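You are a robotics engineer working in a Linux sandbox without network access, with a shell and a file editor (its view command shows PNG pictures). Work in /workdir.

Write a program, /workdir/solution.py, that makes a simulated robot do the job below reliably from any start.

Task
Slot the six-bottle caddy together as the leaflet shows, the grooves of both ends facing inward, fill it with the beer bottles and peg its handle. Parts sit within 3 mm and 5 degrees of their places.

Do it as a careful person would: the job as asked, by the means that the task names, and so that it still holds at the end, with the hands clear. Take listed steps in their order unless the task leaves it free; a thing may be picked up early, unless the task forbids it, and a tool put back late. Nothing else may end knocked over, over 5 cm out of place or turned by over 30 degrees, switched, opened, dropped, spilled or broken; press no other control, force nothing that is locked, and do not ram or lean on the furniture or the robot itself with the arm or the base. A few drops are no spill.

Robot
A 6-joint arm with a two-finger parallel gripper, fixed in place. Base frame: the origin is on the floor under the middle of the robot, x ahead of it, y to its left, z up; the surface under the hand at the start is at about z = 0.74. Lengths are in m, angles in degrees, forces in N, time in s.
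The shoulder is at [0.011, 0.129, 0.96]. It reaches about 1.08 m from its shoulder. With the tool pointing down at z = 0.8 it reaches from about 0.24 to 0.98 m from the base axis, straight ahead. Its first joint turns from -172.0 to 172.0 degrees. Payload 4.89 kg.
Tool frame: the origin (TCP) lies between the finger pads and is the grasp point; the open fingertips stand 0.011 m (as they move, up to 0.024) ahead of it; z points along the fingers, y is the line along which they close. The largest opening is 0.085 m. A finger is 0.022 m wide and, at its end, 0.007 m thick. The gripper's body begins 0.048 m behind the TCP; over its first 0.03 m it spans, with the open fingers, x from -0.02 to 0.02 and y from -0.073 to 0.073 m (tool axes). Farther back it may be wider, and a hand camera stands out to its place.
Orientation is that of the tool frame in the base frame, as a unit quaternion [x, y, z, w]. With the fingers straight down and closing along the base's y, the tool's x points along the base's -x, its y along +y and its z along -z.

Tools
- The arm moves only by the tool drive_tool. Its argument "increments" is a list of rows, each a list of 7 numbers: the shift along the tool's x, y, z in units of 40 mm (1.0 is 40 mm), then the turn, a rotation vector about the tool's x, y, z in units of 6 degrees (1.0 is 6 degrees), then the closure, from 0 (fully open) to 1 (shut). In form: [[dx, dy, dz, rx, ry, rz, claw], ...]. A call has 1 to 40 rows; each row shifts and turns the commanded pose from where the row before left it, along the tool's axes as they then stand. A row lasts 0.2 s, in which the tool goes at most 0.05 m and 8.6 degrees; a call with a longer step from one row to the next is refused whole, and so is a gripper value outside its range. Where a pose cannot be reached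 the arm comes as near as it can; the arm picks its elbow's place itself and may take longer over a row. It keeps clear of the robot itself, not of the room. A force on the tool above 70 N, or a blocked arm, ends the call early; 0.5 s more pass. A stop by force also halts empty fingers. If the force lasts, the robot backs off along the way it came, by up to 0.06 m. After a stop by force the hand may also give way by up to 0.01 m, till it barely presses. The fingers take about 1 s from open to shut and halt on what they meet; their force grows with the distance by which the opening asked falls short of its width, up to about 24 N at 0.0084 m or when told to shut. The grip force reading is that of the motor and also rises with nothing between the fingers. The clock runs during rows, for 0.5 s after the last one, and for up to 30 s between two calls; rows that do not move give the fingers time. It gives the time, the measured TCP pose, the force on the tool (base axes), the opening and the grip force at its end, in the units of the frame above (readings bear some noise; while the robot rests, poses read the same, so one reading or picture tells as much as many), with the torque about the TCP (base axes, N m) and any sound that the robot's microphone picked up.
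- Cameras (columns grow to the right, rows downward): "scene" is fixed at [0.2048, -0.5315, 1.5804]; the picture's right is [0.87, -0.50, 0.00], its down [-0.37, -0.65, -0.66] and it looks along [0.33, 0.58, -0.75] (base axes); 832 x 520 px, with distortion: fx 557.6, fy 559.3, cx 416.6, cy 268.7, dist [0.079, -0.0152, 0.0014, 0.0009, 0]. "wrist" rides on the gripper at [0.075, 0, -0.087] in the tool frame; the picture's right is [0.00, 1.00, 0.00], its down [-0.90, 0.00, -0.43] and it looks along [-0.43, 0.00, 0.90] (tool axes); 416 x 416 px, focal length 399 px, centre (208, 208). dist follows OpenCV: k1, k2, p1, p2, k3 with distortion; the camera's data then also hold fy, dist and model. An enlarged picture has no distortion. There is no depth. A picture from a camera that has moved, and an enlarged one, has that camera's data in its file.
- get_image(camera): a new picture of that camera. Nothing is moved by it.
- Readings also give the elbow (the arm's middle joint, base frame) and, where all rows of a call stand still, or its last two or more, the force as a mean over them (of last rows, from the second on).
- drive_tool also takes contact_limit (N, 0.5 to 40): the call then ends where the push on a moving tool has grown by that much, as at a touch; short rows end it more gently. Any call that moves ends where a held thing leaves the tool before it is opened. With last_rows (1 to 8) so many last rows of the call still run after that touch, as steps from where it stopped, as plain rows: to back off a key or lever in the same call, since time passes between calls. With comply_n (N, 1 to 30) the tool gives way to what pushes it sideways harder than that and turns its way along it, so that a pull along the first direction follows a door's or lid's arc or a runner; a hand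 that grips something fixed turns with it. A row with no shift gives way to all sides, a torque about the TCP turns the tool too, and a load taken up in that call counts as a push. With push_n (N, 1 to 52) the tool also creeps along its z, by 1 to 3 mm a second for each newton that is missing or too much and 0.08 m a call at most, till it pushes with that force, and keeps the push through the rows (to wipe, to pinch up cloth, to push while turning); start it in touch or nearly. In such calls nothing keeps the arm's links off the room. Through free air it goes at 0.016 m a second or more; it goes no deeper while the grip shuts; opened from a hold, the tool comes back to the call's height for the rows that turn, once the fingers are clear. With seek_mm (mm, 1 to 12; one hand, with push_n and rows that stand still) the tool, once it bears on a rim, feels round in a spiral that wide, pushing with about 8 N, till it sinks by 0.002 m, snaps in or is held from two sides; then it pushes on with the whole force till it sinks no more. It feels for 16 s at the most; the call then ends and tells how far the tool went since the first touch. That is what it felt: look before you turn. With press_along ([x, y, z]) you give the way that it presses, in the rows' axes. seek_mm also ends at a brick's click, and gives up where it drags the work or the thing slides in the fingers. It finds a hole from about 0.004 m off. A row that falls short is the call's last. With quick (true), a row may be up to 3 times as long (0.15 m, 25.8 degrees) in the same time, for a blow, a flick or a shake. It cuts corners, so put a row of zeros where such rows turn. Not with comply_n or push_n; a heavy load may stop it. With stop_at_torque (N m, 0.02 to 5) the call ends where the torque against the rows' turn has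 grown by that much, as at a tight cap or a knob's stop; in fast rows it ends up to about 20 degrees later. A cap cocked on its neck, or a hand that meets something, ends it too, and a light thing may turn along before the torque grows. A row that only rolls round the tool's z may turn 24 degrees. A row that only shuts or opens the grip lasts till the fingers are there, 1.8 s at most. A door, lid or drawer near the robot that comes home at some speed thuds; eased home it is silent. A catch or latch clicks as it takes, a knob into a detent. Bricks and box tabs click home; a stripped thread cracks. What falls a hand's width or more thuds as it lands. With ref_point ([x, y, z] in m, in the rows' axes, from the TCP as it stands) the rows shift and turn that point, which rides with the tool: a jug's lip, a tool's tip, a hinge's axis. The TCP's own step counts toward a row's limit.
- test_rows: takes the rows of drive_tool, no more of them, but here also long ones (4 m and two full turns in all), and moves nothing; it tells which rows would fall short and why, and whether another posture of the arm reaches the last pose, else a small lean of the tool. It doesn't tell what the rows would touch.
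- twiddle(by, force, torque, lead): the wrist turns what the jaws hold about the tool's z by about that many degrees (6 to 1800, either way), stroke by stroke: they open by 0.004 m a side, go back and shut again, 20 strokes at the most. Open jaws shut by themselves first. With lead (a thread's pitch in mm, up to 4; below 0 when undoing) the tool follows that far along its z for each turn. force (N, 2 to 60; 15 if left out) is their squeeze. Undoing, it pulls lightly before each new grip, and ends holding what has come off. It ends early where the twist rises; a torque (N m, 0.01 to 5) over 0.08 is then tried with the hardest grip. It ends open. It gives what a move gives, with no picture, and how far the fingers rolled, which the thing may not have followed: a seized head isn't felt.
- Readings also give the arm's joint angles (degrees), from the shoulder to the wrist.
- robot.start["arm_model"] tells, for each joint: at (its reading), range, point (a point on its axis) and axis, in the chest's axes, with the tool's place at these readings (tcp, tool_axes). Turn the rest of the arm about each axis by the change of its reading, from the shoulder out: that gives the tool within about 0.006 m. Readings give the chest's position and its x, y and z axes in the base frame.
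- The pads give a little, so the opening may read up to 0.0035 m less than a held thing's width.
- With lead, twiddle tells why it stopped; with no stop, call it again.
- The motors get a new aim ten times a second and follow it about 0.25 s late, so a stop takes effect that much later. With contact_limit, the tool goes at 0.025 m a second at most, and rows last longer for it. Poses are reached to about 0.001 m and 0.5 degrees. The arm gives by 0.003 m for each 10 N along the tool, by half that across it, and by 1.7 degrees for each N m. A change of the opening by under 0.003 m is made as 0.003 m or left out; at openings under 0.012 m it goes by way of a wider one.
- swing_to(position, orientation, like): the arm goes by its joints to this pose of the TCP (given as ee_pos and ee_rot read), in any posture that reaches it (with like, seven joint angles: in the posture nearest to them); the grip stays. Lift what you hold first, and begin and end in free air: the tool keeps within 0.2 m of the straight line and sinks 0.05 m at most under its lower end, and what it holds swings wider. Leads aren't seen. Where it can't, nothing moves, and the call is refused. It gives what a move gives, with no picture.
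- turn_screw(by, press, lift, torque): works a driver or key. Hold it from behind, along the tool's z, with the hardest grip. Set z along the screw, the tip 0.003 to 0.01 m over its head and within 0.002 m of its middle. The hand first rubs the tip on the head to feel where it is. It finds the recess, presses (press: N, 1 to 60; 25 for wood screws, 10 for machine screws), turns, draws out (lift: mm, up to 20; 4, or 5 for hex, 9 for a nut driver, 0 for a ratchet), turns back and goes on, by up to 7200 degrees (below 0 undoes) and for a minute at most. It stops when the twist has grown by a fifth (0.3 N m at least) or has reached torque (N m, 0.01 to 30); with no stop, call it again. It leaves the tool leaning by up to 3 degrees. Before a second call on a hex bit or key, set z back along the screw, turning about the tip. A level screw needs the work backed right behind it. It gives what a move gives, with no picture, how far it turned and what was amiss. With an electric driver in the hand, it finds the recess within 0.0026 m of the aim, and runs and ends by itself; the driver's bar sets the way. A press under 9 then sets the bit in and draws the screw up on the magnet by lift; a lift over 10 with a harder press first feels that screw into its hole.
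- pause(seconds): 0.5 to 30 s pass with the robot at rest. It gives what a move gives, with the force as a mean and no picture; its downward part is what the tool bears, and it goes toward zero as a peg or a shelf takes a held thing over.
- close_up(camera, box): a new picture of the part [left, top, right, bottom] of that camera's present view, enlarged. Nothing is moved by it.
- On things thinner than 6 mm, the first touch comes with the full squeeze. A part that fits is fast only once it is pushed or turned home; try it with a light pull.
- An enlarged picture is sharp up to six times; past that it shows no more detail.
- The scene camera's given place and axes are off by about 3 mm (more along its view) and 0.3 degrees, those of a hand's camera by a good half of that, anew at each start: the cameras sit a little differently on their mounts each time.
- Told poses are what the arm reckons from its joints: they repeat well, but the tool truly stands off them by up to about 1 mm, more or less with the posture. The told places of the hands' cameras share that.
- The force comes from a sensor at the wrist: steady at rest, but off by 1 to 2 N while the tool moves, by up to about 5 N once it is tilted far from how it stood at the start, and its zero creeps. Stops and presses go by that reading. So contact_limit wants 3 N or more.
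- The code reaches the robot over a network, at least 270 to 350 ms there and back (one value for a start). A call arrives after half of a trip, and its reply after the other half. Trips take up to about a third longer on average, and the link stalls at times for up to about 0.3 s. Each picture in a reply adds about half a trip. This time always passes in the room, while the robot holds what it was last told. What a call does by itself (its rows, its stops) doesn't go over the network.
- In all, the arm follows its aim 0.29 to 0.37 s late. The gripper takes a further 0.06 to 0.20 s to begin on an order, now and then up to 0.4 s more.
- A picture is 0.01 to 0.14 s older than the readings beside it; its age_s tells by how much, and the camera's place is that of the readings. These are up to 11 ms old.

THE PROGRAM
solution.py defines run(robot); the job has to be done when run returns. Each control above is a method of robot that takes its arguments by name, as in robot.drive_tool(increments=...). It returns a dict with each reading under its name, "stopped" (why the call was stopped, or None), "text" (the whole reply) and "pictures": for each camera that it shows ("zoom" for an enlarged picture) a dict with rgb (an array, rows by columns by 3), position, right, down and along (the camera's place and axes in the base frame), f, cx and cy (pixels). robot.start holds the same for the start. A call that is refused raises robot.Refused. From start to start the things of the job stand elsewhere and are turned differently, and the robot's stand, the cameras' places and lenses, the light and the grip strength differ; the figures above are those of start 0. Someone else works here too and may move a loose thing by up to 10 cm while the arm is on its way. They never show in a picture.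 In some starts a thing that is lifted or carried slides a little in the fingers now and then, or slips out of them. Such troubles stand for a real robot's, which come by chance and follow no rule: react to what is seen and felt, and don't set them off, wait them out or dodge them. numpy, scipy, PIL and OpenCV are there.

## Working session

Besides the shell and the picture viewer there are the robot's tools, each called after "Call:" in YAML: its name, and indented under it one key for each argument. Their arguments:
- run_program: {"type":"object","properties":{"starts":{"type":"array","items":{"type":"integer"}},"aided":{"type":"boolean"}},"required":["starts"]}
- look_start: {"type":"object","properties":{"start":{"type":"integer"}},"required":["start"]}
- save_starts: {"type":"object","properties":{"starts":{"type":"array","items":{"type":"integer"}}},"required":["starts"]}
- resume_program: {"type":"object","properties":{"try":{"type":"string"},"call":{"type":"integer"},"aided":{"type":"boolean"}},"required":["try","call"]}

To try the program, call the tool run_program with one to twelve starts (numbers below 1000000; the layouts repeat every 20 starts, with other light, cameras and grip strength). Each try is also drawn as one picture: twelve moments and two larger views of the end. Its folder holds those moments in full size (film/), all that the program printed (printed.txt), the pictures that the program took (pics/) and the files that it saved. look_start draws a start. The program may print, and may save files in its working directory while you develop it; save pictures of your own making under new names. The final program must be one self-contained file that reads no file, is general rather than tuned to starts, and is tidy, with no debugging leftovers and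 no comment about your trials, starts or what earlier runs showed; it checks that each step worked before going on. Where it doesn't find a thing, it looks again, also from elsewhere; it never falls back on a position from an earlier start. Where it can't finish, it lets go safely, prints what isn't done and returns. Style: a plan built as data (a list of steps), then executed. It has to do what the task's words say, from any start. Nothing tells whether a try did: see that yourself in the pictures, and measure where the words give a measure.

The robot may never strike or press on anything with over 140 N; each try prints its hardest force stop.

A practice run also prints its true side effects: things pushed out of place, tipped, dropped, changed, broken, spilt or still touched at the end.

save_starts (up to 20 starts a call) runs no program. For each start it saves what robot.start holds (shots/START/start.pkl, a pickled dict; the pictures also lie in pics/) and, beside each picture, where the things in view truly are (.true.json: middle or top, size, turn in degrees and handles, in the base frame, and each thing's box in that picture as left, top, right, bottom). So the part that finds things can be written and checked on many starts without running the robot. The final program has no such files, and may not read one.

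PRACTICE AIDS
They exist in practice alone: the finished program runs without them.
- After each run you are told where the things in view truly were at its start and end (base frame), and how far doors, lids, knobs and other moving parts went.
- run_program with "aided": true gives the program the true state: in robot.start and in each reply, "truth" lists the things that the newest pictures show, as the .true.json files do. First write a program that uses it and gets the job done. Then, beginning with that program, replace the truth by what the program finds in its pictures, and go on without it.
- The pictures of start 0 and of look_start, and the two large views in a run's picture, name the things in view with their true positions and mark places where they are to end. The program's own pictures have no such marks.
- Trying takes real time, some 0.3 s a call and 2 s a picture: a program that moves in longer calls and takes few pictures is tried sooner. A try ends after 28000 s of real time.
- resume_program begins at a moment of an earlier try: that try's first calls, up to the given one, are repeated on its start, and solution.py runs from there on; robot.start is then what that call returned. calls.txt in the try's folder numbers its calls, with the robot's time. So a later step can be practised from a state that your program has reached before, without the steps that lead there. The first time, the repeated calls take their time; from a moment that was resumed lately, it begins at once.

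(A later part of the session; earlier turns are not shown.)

```bash
cd /workdir; wc -l src/*.py; cat src/a_*.py src/b_*.py src/c_*.py
```

```text
   73 src/a_geometry.py
  211 src/b_shapes.py
  330 src/c_vision.py
  162 src/d_arm.py
  107 src/e_room.py
  120 src/f_parts.py
  374 src/g1_site.py
  504 src/g2_job.py
   55 src/h_plan.py
 1936 total
"""Builds the six-bottle caddy, fills it and pegs its handle.

Lengths are in mm and angles in degrees; a pose is a 4 x 4 matrix.
"""
from copy import copy
from dataclasses import dataclass
from functools import lru_cache
from itertools import islice, product

import cv2
import numpy as np
from numpy.linalg import inv as inverse
from scipy.spatial import ConvexHull
from scipy.spatial.transform import Rotation


# ---------------------------------------------------------------- poses

def pose(x=0.0, y=0.0, z=0.0, yaw=0.0):
    return motion([x, y, z, 0, 0, yaw])


def motion(v):
    """The pose of a shift v[:3] and a rotation vector v[3:]."""
    T = np.eye(4)
    T[:3, :3] = cv2.Rodrigues(np.radians(np.array(v[3:6], float)))[0]
    T[:3, 3] = v[:3]
    return T


def vector(T):
    return np.r_[T[:3, 3], Rotation.from_matrix(T[:3, :3]).as_rotvec(degrees=True)]


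def apply(T, points):
    return np.asarray(points, float) @ T[:3, :3].T + T[:3, 3]


def shifted(T, shift):
    moved = T.copy()
    moved[:3, 3] += shift
    return moved


def along(T, x=0.0, y=0.0, z=0.0):
    """T shifted along its own axes."""
    return T @ pose(x, y, z)


def heading(T):
    return np.degrees(np.arctan2(T[1, 0], T[0, 0]))


def levelled(T):
    return pose(*T[:3, 3], heading(T))


def about_frame(frame, v):
    """The motion v, given in that frame, as one in the base frame."""
    return frame @ motion(v) @ inverse(frame)


def unit(v):
    return v / np.linalg.norm(v, axis=-1, keepdims=True)


def first(pair):
    return pair[0]


UP = np.array([0.0, 0.0, 1.0])


# ---------------------------------------------------------------- shapes

ROUNDING = 1.2


class Shape:
    """Straight edges and round sections about z to look for, and convex solids that block and hide.

    An edge is its two end points and, on a box, the normals of its two faces scaled by their widths.
    """

    def __init__(self):
        self.edges, self.tubes, self.solids = [], [], []
        self.skin = np.zeros((0, 3))

    def line(self, *points):
        self.edges += [np.array([a, b, (0, 0, 0), (0, 0, 0)], float) for a, b in zip(points, points[1:])]
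        return self

    def loop(self, *points):
        return self.line(*points, points[0])

    def rim(self, xs, ys, z):
        return self.loop((xs[0], ys[0], z), (xs[1], ys[0], z), (xs[1], ys[1], z), (xs[0], ys[1], z))

    def ring(self, radius, z, x=0.0, y=0.0):
        return self.loop(*(circle(radius * 1.005, z, 24) + [x, y, 0]))

    def solid(self, points):
        hull = ConvexHull(points)
        self.solids.append(np.unique(hull.equations.round(6), axis=0))
        sides = hull.points[np.concatenate([hull.simplices[:, pair] for pair in ([0, 1], [1, 2], [2, 0])])]
        skin = np.concatenate([self.skin, hull.points, spaced(sides, 7.0)[0]])
        self.skin = skin[np.unique(np.floor(skin / 6), axis=0, return_index=True)[1]]
        return self

    def block(self, xs, ys, zs):
        return self.solid(list(product(xs, ys, zs)))

    def box(self, xs, ys, zs):
        """A block with its twelve edges."""
        spans = np.array([xs, ys, zs], float)
        sizes = np.diff(spans)[:, 0]
        for (run, a, b), i, j in product(((0, 1, 2), (1, 2, 0), (2, 0, 1)), (0, 1), (0, 1)):
            edge = np.zeros((4, 3))
            edge[:2, run], edge[:2, a], edge[:2, b] = spans[run], spans[a, i], spans[b, j]
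            edge[2, a], edge[3, b] = (2 * i - 1) * sizes[b], (2 * j - 1) * sizes[a]
            self.edges.append(edge)
        return self.block(xs, ys, zs)

    def tube(self, low, high, outlined=True):
        """A round section between two (radius, z) pairs."""
        if outlined:
            self.tubes.append((low, high))
        return self.solid(np.concatenate([circle(*low, 12), circle(*high, 12)]))

    def add(self, other, T):
        self.edges += [np.r_[apply(T, edge[:2]), edge[2:] @ T[:3, :3].T] for edge in other.edges]
        self.solids += [planes @ inverse(T) for planes in other.solids]
        self.skin = np.concatenate([self.skin, apply(T, other.skin)])
        return self

    def outline(self, spacing, eye):
        """Points, with tangents, along the edges and the round sections' outlines as seen from eye.

        A box's edges are rounded; those that lie within its outline count only between two well-seen faces.
        """
        edges = np.reshape(self.edges, (-1, 4, 3))
        plain = ~edges[:, 2].any(1)
        ends, faces = edges[~plain, :2], edges[~plain, 2:]
        widths = np.einsum("efk,ek->ef", faces, unit(eye - ends.mean(1)))
        outer = widths.prod(1) < 0
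        shares = np.where(outer[:, None], np.abs(widths / np.linalg.norm(faces, axis=2))[:, ::-1], 1)
        inset = ROUNDING * np.einsum("ef,efk->ek", 1 - unit(shares), unit(faces))
        edges = [*edges[plain, :2], *(ends - inset[:, None])[outer | (widths.min(1) > 9)]]
        for low, high in self.tubes:
            slope = (high[0] - low[0]) / (high[1] - low[1])
            share = (low[0] + slope * (eye[2] - low[1])) / max(np.hypot(*eye[:2]), 1e-6)
            if abs(share) < 0.9:
                for a in np.arctan2(eye[1], eye[0]) + np.arccos(share) * np.array([-1, 1]):
                    edges.append(np.array([(r * np.cos(a), r * np.sin(a), z) for r, z in (low, high)]))
        return spaced(np.array(edges), spacing)


def spaced(edges, spacing):
    """Points along the edges, their tangents, and how many points share the edge of each."""
    spans = edges[:, 1] - edges[:, 0]
    counts = np.maximum(1, (np.linalg.norm(spans, axis=1) / spacing).astype(int))
    index = np.repeat(np.arange(len(edges)), counts)
    share = (np.arange(len(index)) - np.repeat(np.cumsum(counts) - counts, counts) + 0.5) / counts[index]
    return edges[index, 0] + share[:, None] * spans[index], unit(spans)[index], counts[index]


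def circle(radius, z, count):
    turn = np.arange(count) * 2 * np.pi / count
    return np.column_stack([radius * np.cos(turn), radius * np.sin(turn), np.full(count, z)])


def about(half, middle=0.0):
    return middle - half, middle + half


TABLE_Z, FLOOR_Z, TRAY_Z, SLAT_RISE = 740.0, 758.0, 760.0, 19.0
END_X, GROOVE_Y, NOTCH_X, PEG_X = 102.3, 65.75, 33.6, 116.3
TENON, SHOULDER, HOLE_Z, END_TOP = 15.0, 90.0, 178.0, 203.0
HANDLE_HALF, HANDLE_HEIGHT = 130.3, 19.6


def floor_shape():
    """Origin: the middle of the top face; x runs from end to end."""
    shape = Shape().rim(about(123.1), about(85), 0).block(about(123), about(85), (-18, 0))
    for x in (-END_X, END_X):
        shape.rim(about(6.2, x), about(45.3), 0)
    return shape.rim(about(93.5), about(4.85), 0)


def end_shape():
    """Origin: where the tenon meets the board; the grooves face +x."""
    shape, t = Shape(), 5.8
    half = [(56, SHOULDER), (25, 165.7), (25, 191.8), (14.8, END_TOP)]
    profile = half + [(-y, z) for y, z in half[::-1]]
    for x in (-t, t):
        shape.line(*[(x, y, z) for y, z in profile])
        shape.loop(*[(x, y * 8.05, HOLE_Z + z * 10.7) for y, z in ((-1, -1), (1, -1), (1, 1), (-1, 1))])
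    for side in (-1, 1):
        near, far = side * (GROOVE_Y - 3.55), side * (GROOVE_Y + 3.55)
        top = [(-t, side * 56), (-t, side * 79), (t, side * 79), (t, far), (0.5, far), (0.5, near), (t, near),
               (t, side * 56)]
        shape.line(*[(x, y, SHOULDER) for x, y in top])
        for x, y in top[1:4] + top[6:7]:
            shape.line((x, y, 0), (x, y, SHOULDER))
        shape.line((-t, side * 14.8, END_TOP), (t, side * 14.8, END_TOP))
    shape.block(about(t), about(79), (0, SHOULDER)).block(about(t), about(45), (-TENON, 0))
    shape.solid([(x, y, z) for x in (-t, t) for y, z in profile[:2] + profile[-2:]])
    return shape.solid([(x, y, z) for x in (-t, t) for y, z in profile[1:-1]])


def slat_shape():
    """Origin: the middle of the top edge; its rounding shows as a line just short of each end."""
    shape = Shape().box(about(100.4), about(2.85), (-28, 0))
    for x in about(99.5):
        shape.line((x, -2.2, 0), (x, 2.2, 0))
    return shape


def divider_shape(half, height, notches, mouth):
    """Origin: the middle of the top edge; the notches, at those x, are 30 deep and open at z = mouth."""
    shape, ys = Shape().box(about(half), about(4.35), (-height, 0)), about(4.35)
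    for x in (side for notch in notches for side in about(5.3, notch)):
        shape.line((x, ys[0], -30), (x, ys[0], mouth), (x, ys[1], mouth), (x, ys[1], -30))
    return shape


def handle_shape():
    """Origin: the middle of the top face."""
    shape = Shape().box(about(HANDLE_HALF), about(7.3), (-HANDLE_HEIGHT, 0))
    return shape.ring(4.05, 0, -PEG_X).ring(4.05, 0, PEG_X)


def bottle_shape():
    """Origin: the middle of the cap's top."""
    shape = Shape().ring(12.9, 0).ring(26.5, -163.5).tube((14.6, -6), (12.8, 0), False)
    profile = [(26.4, -166), (26.4, -85), (23.4, -67), (15.2, -48), (13.2, -33), (11.5, -6)]
    for low, high in zip(profile, profile[1:]):
        shape.tube(low, high)
    return shape


def peg_shape():
    """Origin: the middle of the head's top."""
    shape = Shape().ring(5.1, 0).tube((6.5, -1.5), (5.1, 0), False)
    return shape.tube((6.5, -28), (6.5, -1.5)).tube((3.5, -43.5), (3.5, -28))


FLOOR, END, SLAT = floor_shape(), end_shape(), slat_shape()
HANDLE, BOTTLE, PEG = handle_shape(), bottle_shape(), peg_shape()
LONG_DIVIDER, SHORT_DIVIDER = divider_shape(92.7, 66, about(NOTCH_X), 0), divider_shape(61.1, 60, [0], -60)
TRAY = Shape().box(about(154), about(144), (TABLE_Z - TRAY_Z, 0))
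TABLE = Shape().block((330, 1500), about(1200), (-40, 0))


def fingertip(opening):
    """How far the fingertips stand ahead of the TCP."""
    return float(np.interp(opening, [0, 15, 30, 45, 60, 85], [24, 23.8, 22.8, 21, 18.2, 11]))


@lru_cache(maxsize=None)
def fingers(opening, margin=0.0):
    """The fingers and their links in the tool frame."""
    shape, gap, tip = Shape(), opening / 2 - margin / 2, fingertip(opening) + margin
    wide, back = np.interp(opening, [10, 40, 85], [64, 68, 69]), np.interp(opening, [10, 40, 85], [-64, -72, -87])
    finger = [(gap, tip), (gap + 7.5 + margin, tip), (gap + 13 + margin, tip - 14), (gap + 13 + margin, tip - 40),
              (gap, tip - 40)]
    inner = [(gap, tip - 37), (gap + 17, tip - 37), (gap + 17, tip - 48), (20, -80), (6, -80), (6, -58)]
    outer = [(gap + 15, tip - 37), (gap + 33, tip - 41), (gap + 34, tip - 47), (wide, back + 3), (wide, back - 7),
             (30, -95), (gap + 10, tip - 50)]
    for side, (half, profile) in product((-1, 1), ((11, finger), (19.5, inner), (14, outer))):
        shape.solid([(x, side * y, z) for x in about(half + margin) for y, z in profile])
    return shape


def palm_shape():
    """The gripper's body with its camera, in the tool frame."""
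    shape = Shape().block(about(20), about(42), (-85, -48)).tube((40, -200), (40, -76), False)
    shape.block((-59, -35), about(22), (-122, -78)).block((30, 85), about(7), (-130, -98))
    return shape.block((58, 103), about(15), (-118, -73))


PALM = palm_shape()


# ---------------------------------------------------------------- pictures

class View:
    """One picture with the pose that the robot tells for its camera."""

    def __init__(self, picture):
        self.rgb = np.asarray(picture["rgb"])
        self.f, self.centre = picture["f"], np.array([picture["cx"], picture["cy"]])
        axes = np.column_stack([picture[k] for k in ("right", "down", "along")])
        self.told = np.eye(4)
        self.told[:3, :3] = Rotation.from_matrix(axes).as_matrix()
        self.told[:3, 3] = np.array(picture["position"]) * 1000
        self.camera, self.tool, self.subject, self.blockers = self.told, None, None, []
        self.size = np.array(self.rgb.shape[1::-1])
        self.tone = cv2.GaussianBlur(np.sqrt(self.rgb.astype(np.float32) + 8), (0, 0), 0.7)
        self.layers, self.unexplained = [self.tone], np.ones(self.rgb.shape[:2], np.float32)

    def since(self, earlier):
        """This view without the edges that an earlier picture of the same place has too."""
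        view = copy(self)
        view.layers = [self.tone] + ([self.tone - earlier.tone] if earlier else [])
        return view

    def less(self, bodies):
        """This view without the edges of those bodies."""
        view = copy(self)
        view.unexplained = self.unexplained.copy()
        for k, (shape, T) in enumerate(bodies):
            if shape.edges:
                _, pixels, _, scales, *_ = visible_edges(self, shape, T, bodies[:k] + bodies[k + 1:], 2)
                for pixel, scale in zip(pixels.astype(int), scales):
                    cv2.circle(view.unexplained, pixel, round(1.5 + 1.2 / scale), 0, cv2.FILLED)
        return view

    def pixels(self, local):
        return self.centre + self.f * local[..., :2] / np.maximum(local[..., 2:], 1.0)

    def project(self, points):
        return self.pixels(apply(inverse(self.camera), points))

    def inside(self, pixels, margin=4):
        """Which of the pixels are in the picture and not left out of it."""
        columns, rows = np.moveaxis(np.clip(pixels, 0, self.size - 1).astype(int), -1, 0)
        return np.all((pixels > margin) & (pixels < self.size - margin), axis=-1) & (self.unexplained[rows, columns] > 0)

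    def sample(self, pixels, image=None):
        """The picture's values on a 2-d grid of pixels."""
        grid = (pixels - 0.5).astype(np.float32)
        return cv2.remap(self.tone if image is None else image, grid[..., 0], grid[..., 1],
                         cv2.INTER_LINEAR, borderMode=cv2.BORDER_REPLICATE)


def hidden(points, eye, bodies, margin):
    """Which points lie behind one of the bodies, (shape, pose) pairs, seen from eye, by more than the margin."""
    result = np.zeros(len(points), bool)
    for shape, T in bodies:
        inv = inverse(T)
        start, ray = apply(inv, points), apply(inv, eye) - apply(inv, points)
        for planes in shape.solids:
            depth = start @ planes[:, :3].T + planes[:, 3] + margin
            rate = ray @ planes[:, :3].T
            cut = -depth / np.where(np.abs(rate) < 1e-9, 1e-9, rate)
            enter = np.where(rate < 0, cut, 0).max(1)
            leave = np.where(rate >= 0, cut, 1).min(1)
            result |= np.maximum(enter, 0) < np.minimum(leave, 1)
    return result


def visible_edges(view, shape, T, blockers, spacing=5):
    """The edge points that the view shows, with their pixels, pixel normals, mm per pixel, weights and tangents."""
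    local = inverse(view.camera) @ T
    scale = max(np.linalg.norm(local[:3, 3]), 150.0) / view.f
    points, tangents, counts = shape.outline(spacing * scale, inverse(local)[:3, 3])
    seen = apply(local, points)
    pixels = view.pixels(seen)
    along = view.pixels(apply(local, points + tangents)) - pixels
    scales = seen[:, 2] / view.f
    weights = 0.5 / np.sqrt(np.maximum(counts, 3)) / ((0.12 + 3e-4 * seen[:, 2]) ** 2 + (0.35 * scales) ** 2)
    keep = view.inside(pixels) & (seen[:, 2] > 20) & (np.linalg.norm(along, axis=1) * scales > 0.25)
    for bodies, margin in (([(shape, T)], 1.1), ([*blockers, *view.blockers], 0.2)):
        keep[keep] = ~hidden(apply(T, points[keep]), view.camera[:3, 3], bodies, margin)
    normals = unit(along[keep])[:, ::-1] * [-1, 1]
    return points[keep], pixels[keep], normals, scales[keep], weights[keep], tangents[keep]


def find_edges(view, pixels, normals, reach):
    """The offset along each normal of the likeliest picture edge within reach, and its strength."""
    step = max(0.5, reach.max() / 40)
    count = int(np.ceil((reach.max() + 2) / step))
    offsets = np.arange(-count, count + 1) * step
    tangents = np.column_stack([normals[:, 1], -normals[:, 0]])
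    line = pixels[:, None] + offsets[None, :, None] * normals[:, None]
    profiles = np.mean([[view.sample(line + s * tangents[:, None], layer) for layer in view.layers]
                        for s in (-3, -1.5, 0, 1.5, 3)], axis=0)
    slope = np.linalg.norm(profiles[:, :, 2:] - profiles[:, :, :-2], axis=3).min(0) / (2 * step)
    left, mid, right = slope[:, :-2], slope[:, 1:-1], slope[:, 2:]
    offsets = offsets[2:-2]
    near = np.exp(-1.5 * (offsets / reach[:, None]) ** 2) * (np.abs(offsets) <= reach[:, None])
    score = np.where((mid >= left) & (mid > right), np.sqrt(mid) * near, 0)
    rows, best = np.arange(len(pixels)), score.argmax(1)
    a, b, c = left[rows, best], mid[rows, best], right[rows, best]
    fine = np.clip(0.5 * (a - c) / np.minimum(a - 2 * b + c, -1e-6), -0.5, 0.5)
    return offsets[best] + fine * step, np.where(score[rows, best] > 0, b, 0)


@dataclass
class Fit:
    """Fitted values and how sure they are; for each sighting, the edge points in view and those that agree."""
    values: np.ndarray
    spread: np.ndarray
    shown: np.ndarray
    agreed: np.ndarray
    pose: np.ndarray = None

    def support(self, which=slice(None)):
        return self.agreed[which].sum() / (self.shown[which].sum() + 3)

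    def merit(self):
        return self.agreed.sum() * self.support()


def adjust(sightings, blockers, sigmas, reaches):
    """Finds the values that lay model edges on picture edges.

    A sighting is (view, shape, place); place(values) is the shape's pose as that view sees it.
    sigmas tell how far each value may be from zero, reaches how far (mm) each round looks.
    """
    sigmas = np.array(sigmas, float)
    free = np.flatnonzero(sigmas > 0)
    values, spread = np.zeros(len(sigmas)), sigmas.copy()
    for reach in reaches:
        found = []
        for k, (view, shape, place) in enumerate(sightings):
            fellows = [(s, at(values)) for v, s, at in sightings if v.rgb is view.rgb and at is not place]
            points, pixels, normals, scales, weights, _ = visible_edges(view, shape, place(values), [*blockers, *fellows])
            if len(points):
                offsets, strength = find_edges(view, pixels, normals, np.maximum(reach / scales, 1.5))
                goal = (pixels * normals).sum(1) + offsets
                found.append((view, place, points, normals, goal, scales, weights, strength, np.full(len(goal), k)))
        if not found:
            return Fit(values, spread, np.zeros(len(sightings)), np.zeros(len(sightings)))

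        def misses(v):
            return np.concatenate([((view.project(apply(place(v), points)) * normals).sum(1) - goal) * scales
                                   for view, place, points, normals, goal, scales, *_ in found])

        scales, weights, strength, owner = (np.concatenate([f[k] for f in found]) for k in (5, 6, 7, 8))
        trust = np.clip((strength - 0.04) / 0.2, 0, 1)
        noise = np.hypot(0.15, 0.35 * scales)
        miss = misses(values)
        slopes = np.column_stack([(misses(values + 0.01 * np.eye(len(values))[k]) - miss) / 0.01 for k in free])
        change = np.zeros(len(free))
        for width in (1.0, 0.6, 0.4, 0.3, 0.3, 0.3):
            rest = miss + slopes @ change
            weight = weights * trust / (1 + (rest / np.maximum(width * reach, noise)) ** 2) ** 2
            normal = slopes.T @ (slopes * weight[:, None]) + np.diag(sigmas[free] ** -2)
            change = -np.linalg.solve(normal, slopes.T @ (weight * miss) + values[free] / sigmas[free] ** 2)
        values[free] += change
    spread[free] = np.sqrt(np.diag(np.linalg.inv(normal)))
    agree = (np.abs(miss + slopes @ change) < np.hypot(0.5, 0.8 * scales)) * np.clip(2 * trust, 0, 1)
    return Fit(values, spread, *(np.bincount(owner, w, len(sightings)) for w in (np.ones(len(owner)), agree)))


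NEAR, WIDE = (3.5, 2.5, 1.5, 1, 0.8), (8, 5, 3, 2, 1.2, 0.8)
FLAT = (6, 6, 0.5, 0, 0, 3)


def fit_pose(views, shape, guess, sigmas, blockers=(), reaches=NEAR, pivot=None):
    """The pose near guess at which the shape matches the views; sigmas are in the pivot's axes, or in level ones."""
    def place(values):
        return about_frame(levelled(guess) if pivot is None else pivot, values) @ guess

    fit = adjust([(view, shape, place) for view in views], blockers, sigmas, reaches)
    fit.pose = place(fit.values)
    return fit


def evidence(views, shape, T, blockers):
    """The share of the shape's edges that the views show plainly, along that one of its axes that has the least."""
    shown, plain = np.zeros(3), np.zeros(3)
    for view in views:
        points, pixels, normals, scales, _, tangents = visible_edges(view, shape, T, blockers)
        if len(points):
            offsets, strength = find_edges(view, pixels, normals, np.maximum(1.2 / scales, 1.5))
            near = np.abs(offsets * scales) < np.hypot(0.7, scales)
            axes = np.abs(tangents).argmax(1)
            shown += np.bincount(axes, minlength=3)
            plain += np.bincount(axes, near * np.clip((strength - 0.1) / 0.15, 0, 1), 3)
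    return (plain / (shown + 1))[shown >= min(np.median(shown), 20)].min()


def edge_directions(layers, blur, mask):
    """How strongly and in which direction edges run that all layers have, as doubled-angle vectors."""
    slopes = np.array([[cv2.Sobel(layer, -1, k, 1 - k, scale=0.125) for k in (0, 1)] for layer in layers])
    (xx, xy), (_, yy) = np.einsum("aijk,bijk->abij", slopes[0], slopes[0])
    energy = (slopes ** 2).sum((1, 4)).min(0)
    weight = mask * energy / (energy + 0.06) / (xx + yy + 1e-6)
    return cv2.GaussianBlur(np.dstack([(yy - xx) * weight, -2 * xy * weight]), (0, 0), blur)


def apart(shape, poses, distance, count):
    """The first few of the poses that lie well apart."""
    chosen = []
    for T in poses:
        if all(travel(shape, T, other) > distance for other in chosen):
            chosen.append(T)
        if len(chosen) == count:
            break
    return chosen


def scour(views, shape, guess, spans, sigmas, blockers=(), pivot=None):
    """Fits of the shape at the likeliest poses within those spans of guess, which are taken like the sigmas."""
    pivot, rng, models = levelled(guess) if pivot is None else pivot, np.random.default_rng(0), []
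    for view in views:
        points, _, _, scales, _, tangents = visible_edges(view, shape, guess, blockers, 8)
        if len(points):
            field = edge_directions(view.layers, 1.1 / scales.mean(), view.unexplained)
            models.append((view, np.stack([points, points + tangents]), field))
    tries = np.zeros((1, 6))
    for share in (1, 0.15, 0.05):
        jitter = rng.uniform(-share, share, (6000, 6)) * spans
        tries = np.r_[tries, np.clip(rng.choice(tries, len(jitter)) + jitter, -np.array(spans), spans)]
        turns, moves = Rotation.from_rotvec(np.radians(tries[:, 3:])), np.tile(np.eye(4), (len(tries), 1, 1))
        moves[:, :3, :3], moves[:, :3, 3] = turns.as_matrix(), turns.apply(tries[:, :3])
        poses, scores = pivot @ moves @ inverse(pivot) @ guess, np.zeros(len(tries))
        for view, points, field in models:
            local = inverse(view.camera) @ poses
            here, ahead = view.pixels(points[:, None] @ local[:, :3, :3].transpose(0, 2, 1) + local[:, None, :3, 3])
            angle = 2 * np.arctan2(*np.moveaxis(ahead - here, 2, 0))
            scores += (view.sample(here, field) * np.dstack([np.cos(angle), np.sin(angle)])).sum((1, 2))
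        order = np.argsort(-scores)[:150]
        tries = tries[order]
    return [fit_pose(views, shape, T, sigmas, blockers, NEAR[1:], pivot) for T in apart(shape, poses[order], 2, 4)]


def likeliest(*arguments):
    return max(scour(*arguments), key=Fit.merit)


def edge_field(view, xs, ys, z, cell):
    """The edge directions on the level z, on a grid."""
    fine = [(v[:, None] + np.array([-1, 1]) * cell / 4).ravel().astype(np.float32) for v in (xs, ys)]
    to_camera = inverse(view.camera).astype(np.float32)
    pixels = view.pixels(fine[0][:, None, None] * to_camera[:3, 0] + fine[1][None, :, None] * to_camera[:3, 1]
                         + z * to_camera[:3, 2] + to_camera[:3, 3])
    field = edge_directions([view.sample(pixels, layer) for layer in view.layers], 1.2, view.inside(pixels))
    return cv2.resize(field, (len(ys), len(xs)), interpolation=cv2.INTER_AREA)


def search(views, shape, stances, xs, ys, cell, count, possible=None):
    """The poses, out of the stances moved anywhere within xs and ys, at which the views best show the shape."""
    pad = int(max(np.abs(apply(T, shape.skin)[:, :2]).max() for T in stances) / cell) + 2
    grid = [np.arange(low - pad * cell, high + (pad + 1) * cell, cell) for low, high in (xs, ys)]
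    rows, columns = (len(g) - 2 * pad for g in grid)
    middle = np.array([np.mean(xs), np.mean(ys), 0])
    fields, found = {}, []
    for stance in stances:
        score, T = np.zeros((rows, columns), np.float32), shifted(stance, middle)
        for view in views:
            eye = view.camera[:3, 3]
            points, tangents, _ = shape.outline(2.5 * cell, apply(inverse(T), eye))
            chosen = np.linspace(0, len(points) - 1, min(len(points), 160)).astype(int)
            points, tangents = apply(T, points[chosen]), tangents[chosen] @ T[:3, :3].T
            keep = ~hidden(points, eye, [(shape, T)], 1.1)
            for point, tangent in zip(points[keep], tangents[keep]):
                level = round(point[2] / cell) * cell
                if (view, level) not in fields:
                    fields[view, level] = cv2.split(edge_field(view, *grid, level, cell))
                slant = (point - eye) / (point[2] - eye[2])
                i, j = np.clip(np.round((point - middle + slant * (level - point[2]))[:2] / cell).astype(int) + pad,
                               0, 2 * pad)
                angle = 2 * np.arctan2(*(tangent - slant * tangent[2])[1::-1])
                for field, share in zip(fields[view, level], (np.cos(angle), np.sin(angle))):
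                    cv2.scaleAdd(field[i:i + rows, j:j + columns], share, score, score)
        peaks = np.argwhere(score == cv2.dilate(score, np.ones((7, 7))))
        for i, j in peaks[np.argsort(-score[tuple(peaks.T)])[:count]]:
            found.append((score[i, j], shifted(stance, [grid[0][i + pad], grid[1][j + pad], 0])))
    poses = (T for _, T in sorted(found, key=first, reverse=True)[:40 * count] if not possible or possible(T))
    return apart(shape, poses, 4 * cell, count)


def travel(shape, A, B):
    """The farthest that any point of the shape lies apart between two poses."""
    return np.linalg.norm(apply(A, shape.skin) - apply(B, shape.skin), axis=1).max()


def spot(views, shape, stances, xs, ys, cell, blockers=(), count=4, possible=None):
    """Fits of the shape at the likeliest places within xs and ys, the best first."""
    fits = []
    for T in search(views, shape, stances, xs, ys, cell, count, possible):
        finer = [pose(yaw=turn) @ shifted(T, -T[:3, 3] * [1, 1, 0]) for turn in range(-3, 4)]
        T, = search(views, shape, finer, about(3 * cell, T[0, 3]), about(3 * cell, T[1, 3]), 2, 1)
        fits.append(fit_pose(views, shape, T, (6, 6, 3, 0, 0, 3), blockers))
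        fits[-1].pose[2, 3] = T[2, 3]
    return sorted(fits, key=Fit.merit, reverse=True)


def reddish(view, distance):
    """The pixels of narrow things, about that far away, that are more wine-red than what surrounds them."""
    red = cv2.GaussianBlur(np.log(view.tone) @ np.float32([1.4, -2.4, 1]), (0, 0), 0.5 * view.f / distance)
    wide, narrow = (cv2.getStructuringElement(cv2.MORPH_ELLIPSE, (int(mm * view.f / distance) | 1,) * 2) for mm in (22, 4))
    return cv2.morphologyEx(np.uint8(cv2.morphologyEx(red, cv2.MORPH_TOPHAT, wide) > 0.05), cv2.MORPH_OPEN, narrow)


def rays(view, pixels):
    return unit(np.c_[(pixels - view.centre) / view.f, np.ones(len(pixels))]) @ view.camera[:3, :3].T


def overlap(view, mask, shape, T):
    """How well the shape at T and the mask's pixels round it cover each other, from 0 to 1."""
    eye, outline = view.camera[:3, 3], view.project(apply(T, shape.skin))
    margin = 0.3 * np.ptp(outline, axis=0).max()
    pixels = np.mgrid[0:1:40j, 0:1:40j].reshape(2, -1).T * (np.ptp(outline, axis=0) + 2 * margin) + outline.min(0) - margin
    covered = hidden(eye + 2000 * rays(view, pixels), eye, [(shape, T)], 0)
    marked = (view.sample(pixels[None], mask)[0] > 0) & view.inside(pixels)
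    return (covered & marked).sum() / (covered | marked).sum()


def spot_reddish(view, shape, stances, possible):
    """The possible poses, out of the stances moved anywhere, of a small reddish shape; the likeliest first."""
    eye, found = view.camera[:3, 3], []
    distance = (stances[0][2, 3] - eye[2]) / view.camera[2, 2]
    mask, middles = reddish(view, distance), [apply(T, shape.skin).mean(0) for T in stances]
    _, _, stats, centres = cv2.connectedComponentsWithStats(mask)
    areas = stats[:, cv2.CC_STAT_AREA] * (distance / view.f) ** 2
    for ray in rays(view, centres + 0.5)[(areas > 70) & (areas < 900)]:
        poses = (shifted(T, eye + ray * (middle[2] - eye[2]) / ray[2] - middle) for T, middle in zip(stances, middles))
        found += sorted(((overlap(view, mask, shape, T), T) for T in poses if possible(T)), key=first)[-1:]
    return [T for score, T in sorted(found, key=first, reverse=True) if score > 0.45]
```

```bash
cd /workdir; cat src/d_*.py src/e_*.py src/f_*.py
```

```text
# ---------------------------------------------------------------- the arm

DOWN = np.diag([-1.0, 1.0, -1.0, 1.0])
MOUNT = np.array([[0, -0.9027, -0.4303, 75.0], [1, 0, 0, 0], [0, -0.4303, 0.9027, -87.4], [0, 0, 0, 1]])
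BASE = np.array([60.0, 0.0, 960.0])
UPPER_ARM, FOREARM, WRIST_SIDE, WRIST_STEP, HAND_LENGTH = 425.0, 392.0, 134.0, 99.8, 242.0
LINK_RADIUS, FULL_OPENING, SENSOR_BACK = 55.0, 85.0, 142.0


def tool_pose(position, yaw=0.0, lean=0.0):
    """Fingers down, closing along the yawed y, the camera at -x; a lean above zero points them away from it."""
    return pose(*position, yaw) @ DOWN @ motion([0, 0, 0, 0, -lean, 0])


def wrist_axes(position, pointing):
    """The wrist's place from the base, the axis of the shoulder and that of the middle wrist joint."""
    wrist = position - HAND_LENGTH * pointing - BASE
    swing = np.arctan2(wrist[1], wrist[0]) - np.arcsin(min(1.0, WRIST_SIDE / np.hypot(*wrist[:2])))
    across = np.array([-np.sin(swing), np.cos(swing), 0])
    return wrist, across, unit(np.cross(pointing, across))


def roll(T):
    """The last joint's angle."""
    middle = wrist_axes(T[:3, 3], T[:3, 2])[2]
    return np.degrees(np.arctan2(middle @ T[:3, 1], -middle @ T[:3, 0]))


def rolled(position, pointing, angle):
    """The tool pose with the last joint at that angle."""
    T, x = pose(*position), -wrist_axes(position, pointing)[2]
    T[:3, :3] = np.column_stack([x, np.cross(pointing, x), pointing])
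    return T @ pose(yaw=angle)


def skeleton(T, spare=0):
    """The corners of the arm from the shoulder to the hand; None where the pose is out of reach, less a spare margin."""
    wrist, across, middle = wrist_axes(T[:3, 3], T[:3, 2])
    tip, ahead = wrist - WRIST_STEP * middle, np.cross(across, UP)
    span = np.hypot(tip @ ahead, tip[2])
    if not 218 + 2 * spare < span < 812 - spare or tip @ ahead < 78 + 2 * spare or abs(roll(T)) > 171 - spare / 2 \
            or abs(across @ T[:3, 2]) > 0.92 - spare / 300:
        return None
    rise = np.arctan2(tip[2], tip @ ahead) + np.arccos((UPPER_ARM ** 2 + span ** 2 - FOREARM ** 2) / (2 * UPPER_ARM * span))
    elbow, side = UPPER_ARM * (np.cos(rise) * ahead + np.sin(rise) * UP), WRIST_SIDE * across
    return BASE + np.array([side, elbow + side, elbow, tip - side, tip, wrist, wrist + 60 * T[:3, 2]])


def handy(T):
    """Whether a pose stays within reach when it is corrected a little."""
    return skeleton(T, 6) is not None


def robot_bodies(T, opening):
    """The whole robot as it hides things from a camera that stands apart."""
    links, corners = Shape(), skeleton(T)
    if corners is not None:
        ball = unit(np.array([way for way in product((-1, 0, 1), repeat=3) if any(way)]))
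        for a, b, radius, cap in zip(corners, corners[1:], (60, 60, 48, 48, 46, 44), (0, 25, 0, 30, 25, 25)):
            hull = ConvexHull(np.concatenate([a + cap * unit(a - b) + radius * ball, b + radius * ball]))
            links.solids.append(np.unique(hull.equations.round(6), axis=0))
    return [(fingers(round(opening), 2.0), T), (PALM, T), (links, np.eye(4))]


def between(A, B, step=40.0, turn=7.0):
    """Evenly spaced poses after A up to B."""
    change = vector(inverse(A) @ B)
    count = max(1, int(np.ceil(max(np.linalg.norm(change[:3]) / step, np.linalg.norm(change[3:]) / turn))))
    return [A @ motion(change * k / count) for k in range(1, count + 1)]


def arc(A, B):
    """Poses after A up to B that swing round the base and keep the last joint within its range."""
    def state(T):
        out = T[:3, 3] - BASE
        return np.r_[np.hypot(*out[:2]), np.arctan2(out[1], out[0]), out[2], roll(T), T[:3, 2]]

    a, b = state(A), state(B)
    count = int(np.linalg.norm((b - a) / [30, 30 / a[0], 30, 6, 0.1, 0.1, 0.1])) + 1
    states = (a + (b - a) * k / count for k in range(1, count))
    return [rolled(BASE + [s[0] * np.cos(s[1]), s[0] * np.sin(s[1]), s[2]], unit(s[4:]), s[3]) for s in states] + [B]


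class Arm:
    """Moves the tool and takes pictures; poses are in the frame in which the hand camera is placed."""

    def __init__(self, robot):
        self.robot, self.reply = robot, {}
        self.pose, self.offset = np.eye(4), np.zeros(3)
        self.hand_fix, self.scene_fix = np.eye(4), np.eye(4)
        self.asked = FULL_OPENING
        self.scene = robot.start["pictures"]["scene"]
        self.note(robot.start)
        self.hand_view(robot.start["pictures"]["wrist"], 1.0)

    def note(self, reply):
        self.pose = self.pose.copy()
        if list(reply["ee_rot"]) != list(self.reply.get("ee_rot", ())):
            self.pose[:3, :3] = Rotation.from_quat(reply["ee_rot"]).as_matrix()
        self.pose[:3, 3] = np.array(reply["ee_pos"]) * 1000 + self.offset
        self.force = np.array(reply["contact_force"])
        self.torque = reply["wrist_torque"] + np.cross(self.pose[:3, 2] * SENSOR_BACK / 1000, self.force)
        self.width, self.reply = reply["width"] * 1000, reply

    def drive(self, path, **options):
        """Runs the tool through the poses of path, one row each; tells why it stopped early, if it did."""
        claw = float(np.clip(1 - self.asked / FULL_OPENING, 0, 1))
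        for k in range(0, len(path), 38):
            poses = [self.pose, *between(self.pose, path[k], 45, 8.2), *path[k + 1:k + 38]]
            rows = [[*map(float, vector(inverse(a) @ b) / [40, 40, 40, 6, 6, 6]), claw] for a, b in zip(poses, poses[1:])]
            self.note(self.robot.drive_tool(increments=rows, **options))
            if self.reply["stopped"]:
                break
        return self.reply["stopped"]

    def move(self, target, step=10.0, **options):
        return self.drive(between(self.pose, target, step, step / 4), **options)

    def shift(self, offset, step=10.0, **options):
        return self.move(shifted(self.pose, offset), step, **options)

    def pads(self):
        """The level frame between the pads, about whose y a held part can turn."""
        return levelled(along(self.pose, z=14))

    def grip(self, opening):
        self.asked = opening
        self.drive([self.pose])

    def hand_view(self, picture, gain=0.2):
        view = View(picture)
        view.camera, view.tool = view.told @ self.hand_fix, view.told @ inverse(MOUNT)
        view.blockers = [(fingers(round(self.width), 2.0), view.tool)]
        self.offset += gain * (view.tool[:3, 3] - np.array(self.reply["ee_pos"]) * 1000 - self.offset)
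        self.pose = view.tool
        return view

    def zoom(self, camera, pixels, size, least):
        """An enlarged picture of the box round the pixels, in a picture of that size."""
        low, high = pixels.min(0), pixels.max(0)
        sides = np.clip((high - low) * 1.1, least, size).astype(int)
        corner = np.clip((low + high - sides) / 2, 0, size - sides).astype(int)
        return self.robot.close_up(camera=camera, box=[*map(int, corner), *map(int, corner + sides)])["pictures"]["zoom"]

    def look(self, points=None, least=110):
        """A picture from the hand camera, enlarged round the points if there are any."""
        if points is None:
            return self.hand_view(self.robot.get_image(camera="wrist")["pictures"]["wrist"])
        local = apply(inverse(self.pose @ MOUNT @ self.hand_fix), points)
        pixels = np.clip(208 + 399.2 * local[:, :2] / np.maximum(local[:, 2:], 1), 0, 416)
        return self.hand_view(self.zoom("wrist", pixels, np.array([416, 416]), least))

    def look_from_afar(self, points):
        """An enlarged picture of the points from the scene camera."""
        whole = View(self.scene)
        whole.camera = self.scene_fix @ whole.told
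        view = View(self.zoom("scene", whole.project(points), whole.size, 80))
        view.camera, view.blockers = self.scene_fix @ view.told, robot_bodies(self.pose, self.width)
        view.subject = points
        return view


# ---------------------------------------------------------------- routes

CRUISE_Z = 1010.0


@dataclass(eq=False)
class Thing:
    shape: Shape
    pose: np.ndarray
    kind: object = None
    home: tuple = None       # its tray and its place there
    base: object = None      # the tray or the caddy's floor that it now sits on
    seat: np.ndarray = None  # its place on the floor, once it is built in
    misses: tuple = ()       # poses at which it seemed to be but could not be taken


class Room:
    """What stands where, and ways for the hand through it; a load is a thing with its pose in the tool frame."""

    def __init__(self):
        self.things = [Thing(TABLE, pose(z=TABLE_Z))]

    def add(self, *fields):
        self.things.append(Thing(*fields))
        return self.things[-1]

    def bodies(self, *but):
        return [(thing.shape, thing.pose) for thing in self.things if thing not in but]

    def gap(self, points, *but):
        """How far the points stay from everything; below zero within something."""
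        return min((apply(inverse(T), points) @ planes[:, :3].T + planes[:, 3]).max(1).min()
                   for shape, T in self.bodies(*but) for planes in shape.solids)

    def gaps(self, poses, opening, load=None, but=(), most=40.0):
        """For each tool pose, how far robot and load stay from everything; below zero in touch or out of reach."""
        skin = np.concatenate([PALM.skin, fingers(round(opening)).skin]
                              + ([apply(load[1], load[0].shape.skin)] if load else []))
        bodies = [(shape, inverse(T), apply(T, shape.skin))
                  for shape, T in self.bodies(*but, *(load or ())[:1])]
        lows, highs = (np.array([pick(points, axis=0) for _, _, points in bodies]) for pick in (np.min, np.max))
        result = np.full(len(poses), most)
        for k, T in enumerate(poses):
            corners = skeleton(T)
            if corners is None:
                result[k] = -1000
                continue
            links = spaced(np.stack([corners[2:-1], corners[3:]], 1), 30.0)[0]
            for points, radius in ((apply(T, skin), 0), (links, LINK_RADIUS)):
                reach = most + radius
                for b in np.flatnonzero(np.all((lows < points.max(0) + reach) & (highs > points.min(0) - reach), 1)):
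                    near = points[np.all((points > lows[b] - reach) & (points < highs[b] + reach), 1)]
                    local = apply(bodies[b][1], near).T
                    for planes in bodies[b][0].solids if len(near) else ():
                        result[k] = min(result[k], (planes[:, :3] @ local + planes[:, 3:]).max(0).min() - radius)
        return result

    def route(self, start, goal, opening, load=None):
        """Rows from start to goal, high above the table where the reach allows, and slower close to things."""
        ends = self.gaps([start, goal], opening, load)
        if ends[1] < 0:
            return None
        for stops in self.detours(start, goal, load):
            path = [start]
            for stop in stops + [goal]:
                path += arc(path[-1], stop) if travel(PALM, path[-1], stop) > 0.01 else []
            if any(skeleton(T) is None for T in path[1:]):
                continue
            gaps = self.gaps(path, opening, load)
            aside = np.array([[np.hypot(*(T - end)[:2, 3]) + abs(roll(T) - roll(end)) for end in (start, goal)]
                              for T in path])
            if np.all(gaps >= np.minimum(15, (np.minimum(ends - 1, 1.5) + 0.3 * aside).min(1))):
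                steps = np.clip(np.minimum(gaps[:-1], gaps[1:]), 8, 40)
                return [T for a, b, step in zip(path, path[1:], steps) for T in between(a, b, step, step / 5)] + [goal]
        return None

    def detours(self, start, goal, load):
        """Lists of stops between start and goal, the plainest first."""
        if travel(PALM, start, goal) < 100:
            yield []
        skin = np.concatenate([fingers(0).skin] + ([apply(load[1], load[0].shape.skin)] if load else []))
        hang = max(T[2, 3] - apply(T, skin)[:, 2].min() for T in (start, goal))
        lowest = max(start[2, 3], goal[2, 3])
        heights = [*np.arange(CRUISE_Z + hang, lowest, -30), lowest]
        for height, inward in product(heights, (0, 100, 200)):
            up, down = (raised(T, height) for T in (start, goal))
            yield [up, drawn_in(up, height, inward), drawn_in(down, height, inward), down]


def raised(T, height):
    """T lifted toward that height as far as the arm reaches."""
    for z in np.arange(height, T[2, 3], -10):
        if handy(lifted := shifted(T, UP * (z - T[2, 3]))):
            return lifted
    return T


def drawn_in(T, height, least):
    """T at that height, drawn toward the base by least or as much more as the arm needs."""
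    inward = unit((BASE - T[:3, 3]) * [1, 1, 0])
    for way in range(least, 400, 10):
        moved = rolled(T[:3, 3] + inward * way + UP * (height - T[2, 3]), T[:3, 2], roll(T))
        if handy(moved):
            return moved
    return T


# ---------------------------------------------------------------- the parts

UPRIGHT, LYING, ON_FACE = np.eye(4), motion([0, 0, 0, 0, 90, 0]), motion([0, 0, 0, 90, 0, 0])
OVER_EDGE = motion([0, 0, 0, 65, 0, 0]), motion([0, 0, 0, 115, 0, 0])  # a board between a tray's rim and the table
ROUND, LEANS = tuple(range(0, 360, 30)), (0, -15, 15, -28, 28)


@dataclass(eq=False)
class Kind:
    """How one kind of part is handled."""
    name: str
    shape: Shape
    widths: tuple            # between pads that close along its x, y or z
    margin: float            # by which the fingers are wider as they come and go
    grips: list              # tool poses in the part's frame, the best first
    tips: np.ndarray         # its leading corners
    turns: tuple = (0, 180)  # turns about z that leave the part the same
    lift: float = 16         # takes it clear of its tray
    push: float = 5          # seats it, in N
    slack: float = 10        # by which it may seem short of its seat and yet be past every edge
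    fallen: tuple = (UPRIGHT,)
    heavy: bool = False      # it would swing in the fingers if it were lifted lying
    side_holds: list = ()    # grips for shifting it where it lies awkwardly

    def width(self, grip):
        return self.widths[np.abs(grip[:3, 1]).argmax()]

    def opening(self, grip):
        return self.width(grip) + (self.margin if abs(grip[2, 1]) < 0.7 else 8)

    def turned(self, T):
        return [T @ pose(yaw=turn) for turn in self.turns]

    def is_round(self):
        return self.turns is ROUND

    def rests(self):
        """The poses, with its middle over the origin, in which a stray part can rest and still be taken."""
        step = 15 if self.shape is PEG else 5
        poses = [pose(yaw=a) @ T for T in self.fallen for a in range(0, 360 // len(self.turns) if T is UPRIGHT else 360, step)]
        skins = (apply(T, self.shape.skin) for T in poses)
        return [shifted(T, -np.r_[skin.mean(0)[:2], skin[:, 2].min()]) for T, skin in zip(poses, skins)]

    def way_out(self, T):
        """The poses that take the part clear from T; a heavy one that lies is first stood on its foot."""
        poses, lying = [T], T[2, 2] < 0.9
        if lying and self.heavy:
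            foot = pose(*apply(T, self.tips).mean(0)[:2], apply(T, self.shape.skin)[:, 2].min())
            turn = unit(np.cross(T[:3, 2], UP)) * np.degrees(np.arccos(T[2, 2]))
            poses = [about_frame(foot, [0, 0, 0, *turn * share]) @ T for share in np.linspace(0, 1, 24)]
        return poses[1:] + between(poses[-1], shifted(poses[-1], (UP if lying else T[:3, 2]) * self.lift), 4)


def grips(x, depth, leans, yaws=(0,), beyond=0):
    """Tool poses with the fingertips that deep below the part's origin, or so far beyond."""
    return [along(tool_pose([x, 0, -depth], yaw, lean), z=beyond - fingertip(10)) for lean in leans for yaw in yaws]


def corner_grips(x, z, width, yaws=(0,)):
    """Tool poses that take a lying part there with the pads' lowest corners; they lean the other way once it is upright."""
    return [pose(yaw=yaw) @ along(tool_pose([x, 0, z], 0, lean), x=11, z=-fingertip(width))
            for lean in (45, 55, 35, 65) for yaw in yaws]


def corners(xs, ys, z):
    return np.array(list(product(xs, ys, [z])), float)


def board(name, shape, thickness, height, margin, grips, half, tilts=(), **handling):
    """A kind of board; where it lies on a face it can be held by its long edges."""
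    holds = [inverse(ON_FACE) @ tool_pose([x, height / 2, z + fingertip(height)], yaw)
             for z in (1.5 - thickness / 2, 0) for x in (0, -20, 20) for yaw in (0, 180)]
    return Kind(name, shape, (0, thickness, height), margin, grips, corners(about(half), [0], -height),
                fallen=(ON_FACE, UPRIGHT, *tilts), side_holds=holds, **handling)


ENDS = Kind("end", END, (12, 50, 0), 22,
            grips(0, 42 - END_TOP, (*LEANS, -40, 40), (90, -90)) + corner_grips(4.5, HOLE_Z, 50, (0, 180)),
            corners([0], about(45), -TENON), (0,), 26, 10, 7.5, (LYING, inverse(LYING)), heavy=True)
MAPLE, RED = (board(name, SLAT, 6, 28, 16, grips(-28, 15, LEANS[:4]) + grips(-28, 10, (0,)), 100)
              for name in ("maple slat", "red slat"))
LONG = board("long divider", LONG_DIVIDER, 9, 66, 12, grips(15, 24, (0,)) + grips(15, 11, (0,)), 93, OVER_EDGE,
             push=8, slack=4)
SHORT = board("short divider", SHORT_DIVIDER, 9, 60, 9, grips(20, 12, (-25,)) + grips(-20, 12, (25,)), 40, OVER_EDGE)
BOTTLES = Kind("bottle", BOTTLE, (26.5, 26.5, 0), 21.5, grips(0, 22, LEANS) + grips(0, 5, (45, -45, 60, -60), beyond=12),
               corners([0], [0], -166), ROUND, 14, 8, fallen=(UPRIGHT, LYING), heavy=True)
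HANDLES = Kind("handle", HANDLE, (0, 14.6, 0), 11.4, grips(-22, 15, (25, 12, 0)) + grips(-22, 15, (0, -15), (180,)),
               corners([HANDLE_HALF], [0], -HANDLE_HEIGHT / 2), lift=20)
PEGS = Kind("peg", PEG, (13, 13, 0), 15, grips(0, 10, (0,)) + corner_grips(5, -7, 10),
            corners([0], [0], -43.5), ROUND, 26, 12, 7.5, (UPRIGHT, LYING),
            side_holds=[along(tool_pose([5, 0, -22], 0, lean), x=-11, z=-fingertip(10)) @ pose(yaw=turn)
                        for lean in (92, 105, 120) for turn in (0, 180)])
SECOND_HOLDS = grips(HANDLE_HALF - 65, 15, (0, -15, 15), (180,)) + grips(HANDLE_HALF - 65, 15, (15, 0))

# What each tray holds, in the frame of the middle of its top.
BOARD_TRAY = ([(MAPLE, pose(41, y, SLAT_RISE)) for y in range(-102, 69, 34)]
              + [(LONG, pose(-138, 0, 57, 90)), (SHORT, pose(-94, -73, 51, 90)), (SHORT, pose(-94, 73, 51, 90)),
                 (ENDS, pose(59, 118, 0, -90))])
BOTTLE_TRAY = ([(BOTTLES, pose(x, y, 160)) for y in (18, -58) for x in (-101, -1, 99)]
               + [(PEGS, pose(x, 78, 28)) for x in (-51, 49)]
               + [(HANDLES, pose(-1, 121, 29)), (ENDS, pose(59, -126, 0, 90))])


def slots(contents):
    """The rims of the slots in which those parts stand."""
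    shape = Shape()
    for skin in (apply(seat, kind.shape.skin) for kind, seat in contents):
        foot = skin[skin[:, 2] < 0, :2]
        shape.rim(*zip(foot.min(0) - 1.5, foot.max(0) + 1.5), 0)
    return shape


def assembly(members):
    """One shape out of (shape, pose) pairs."""
    whole = Shape()
    for shape, T in members:
        whole.add(shape, T)
    return whole
```

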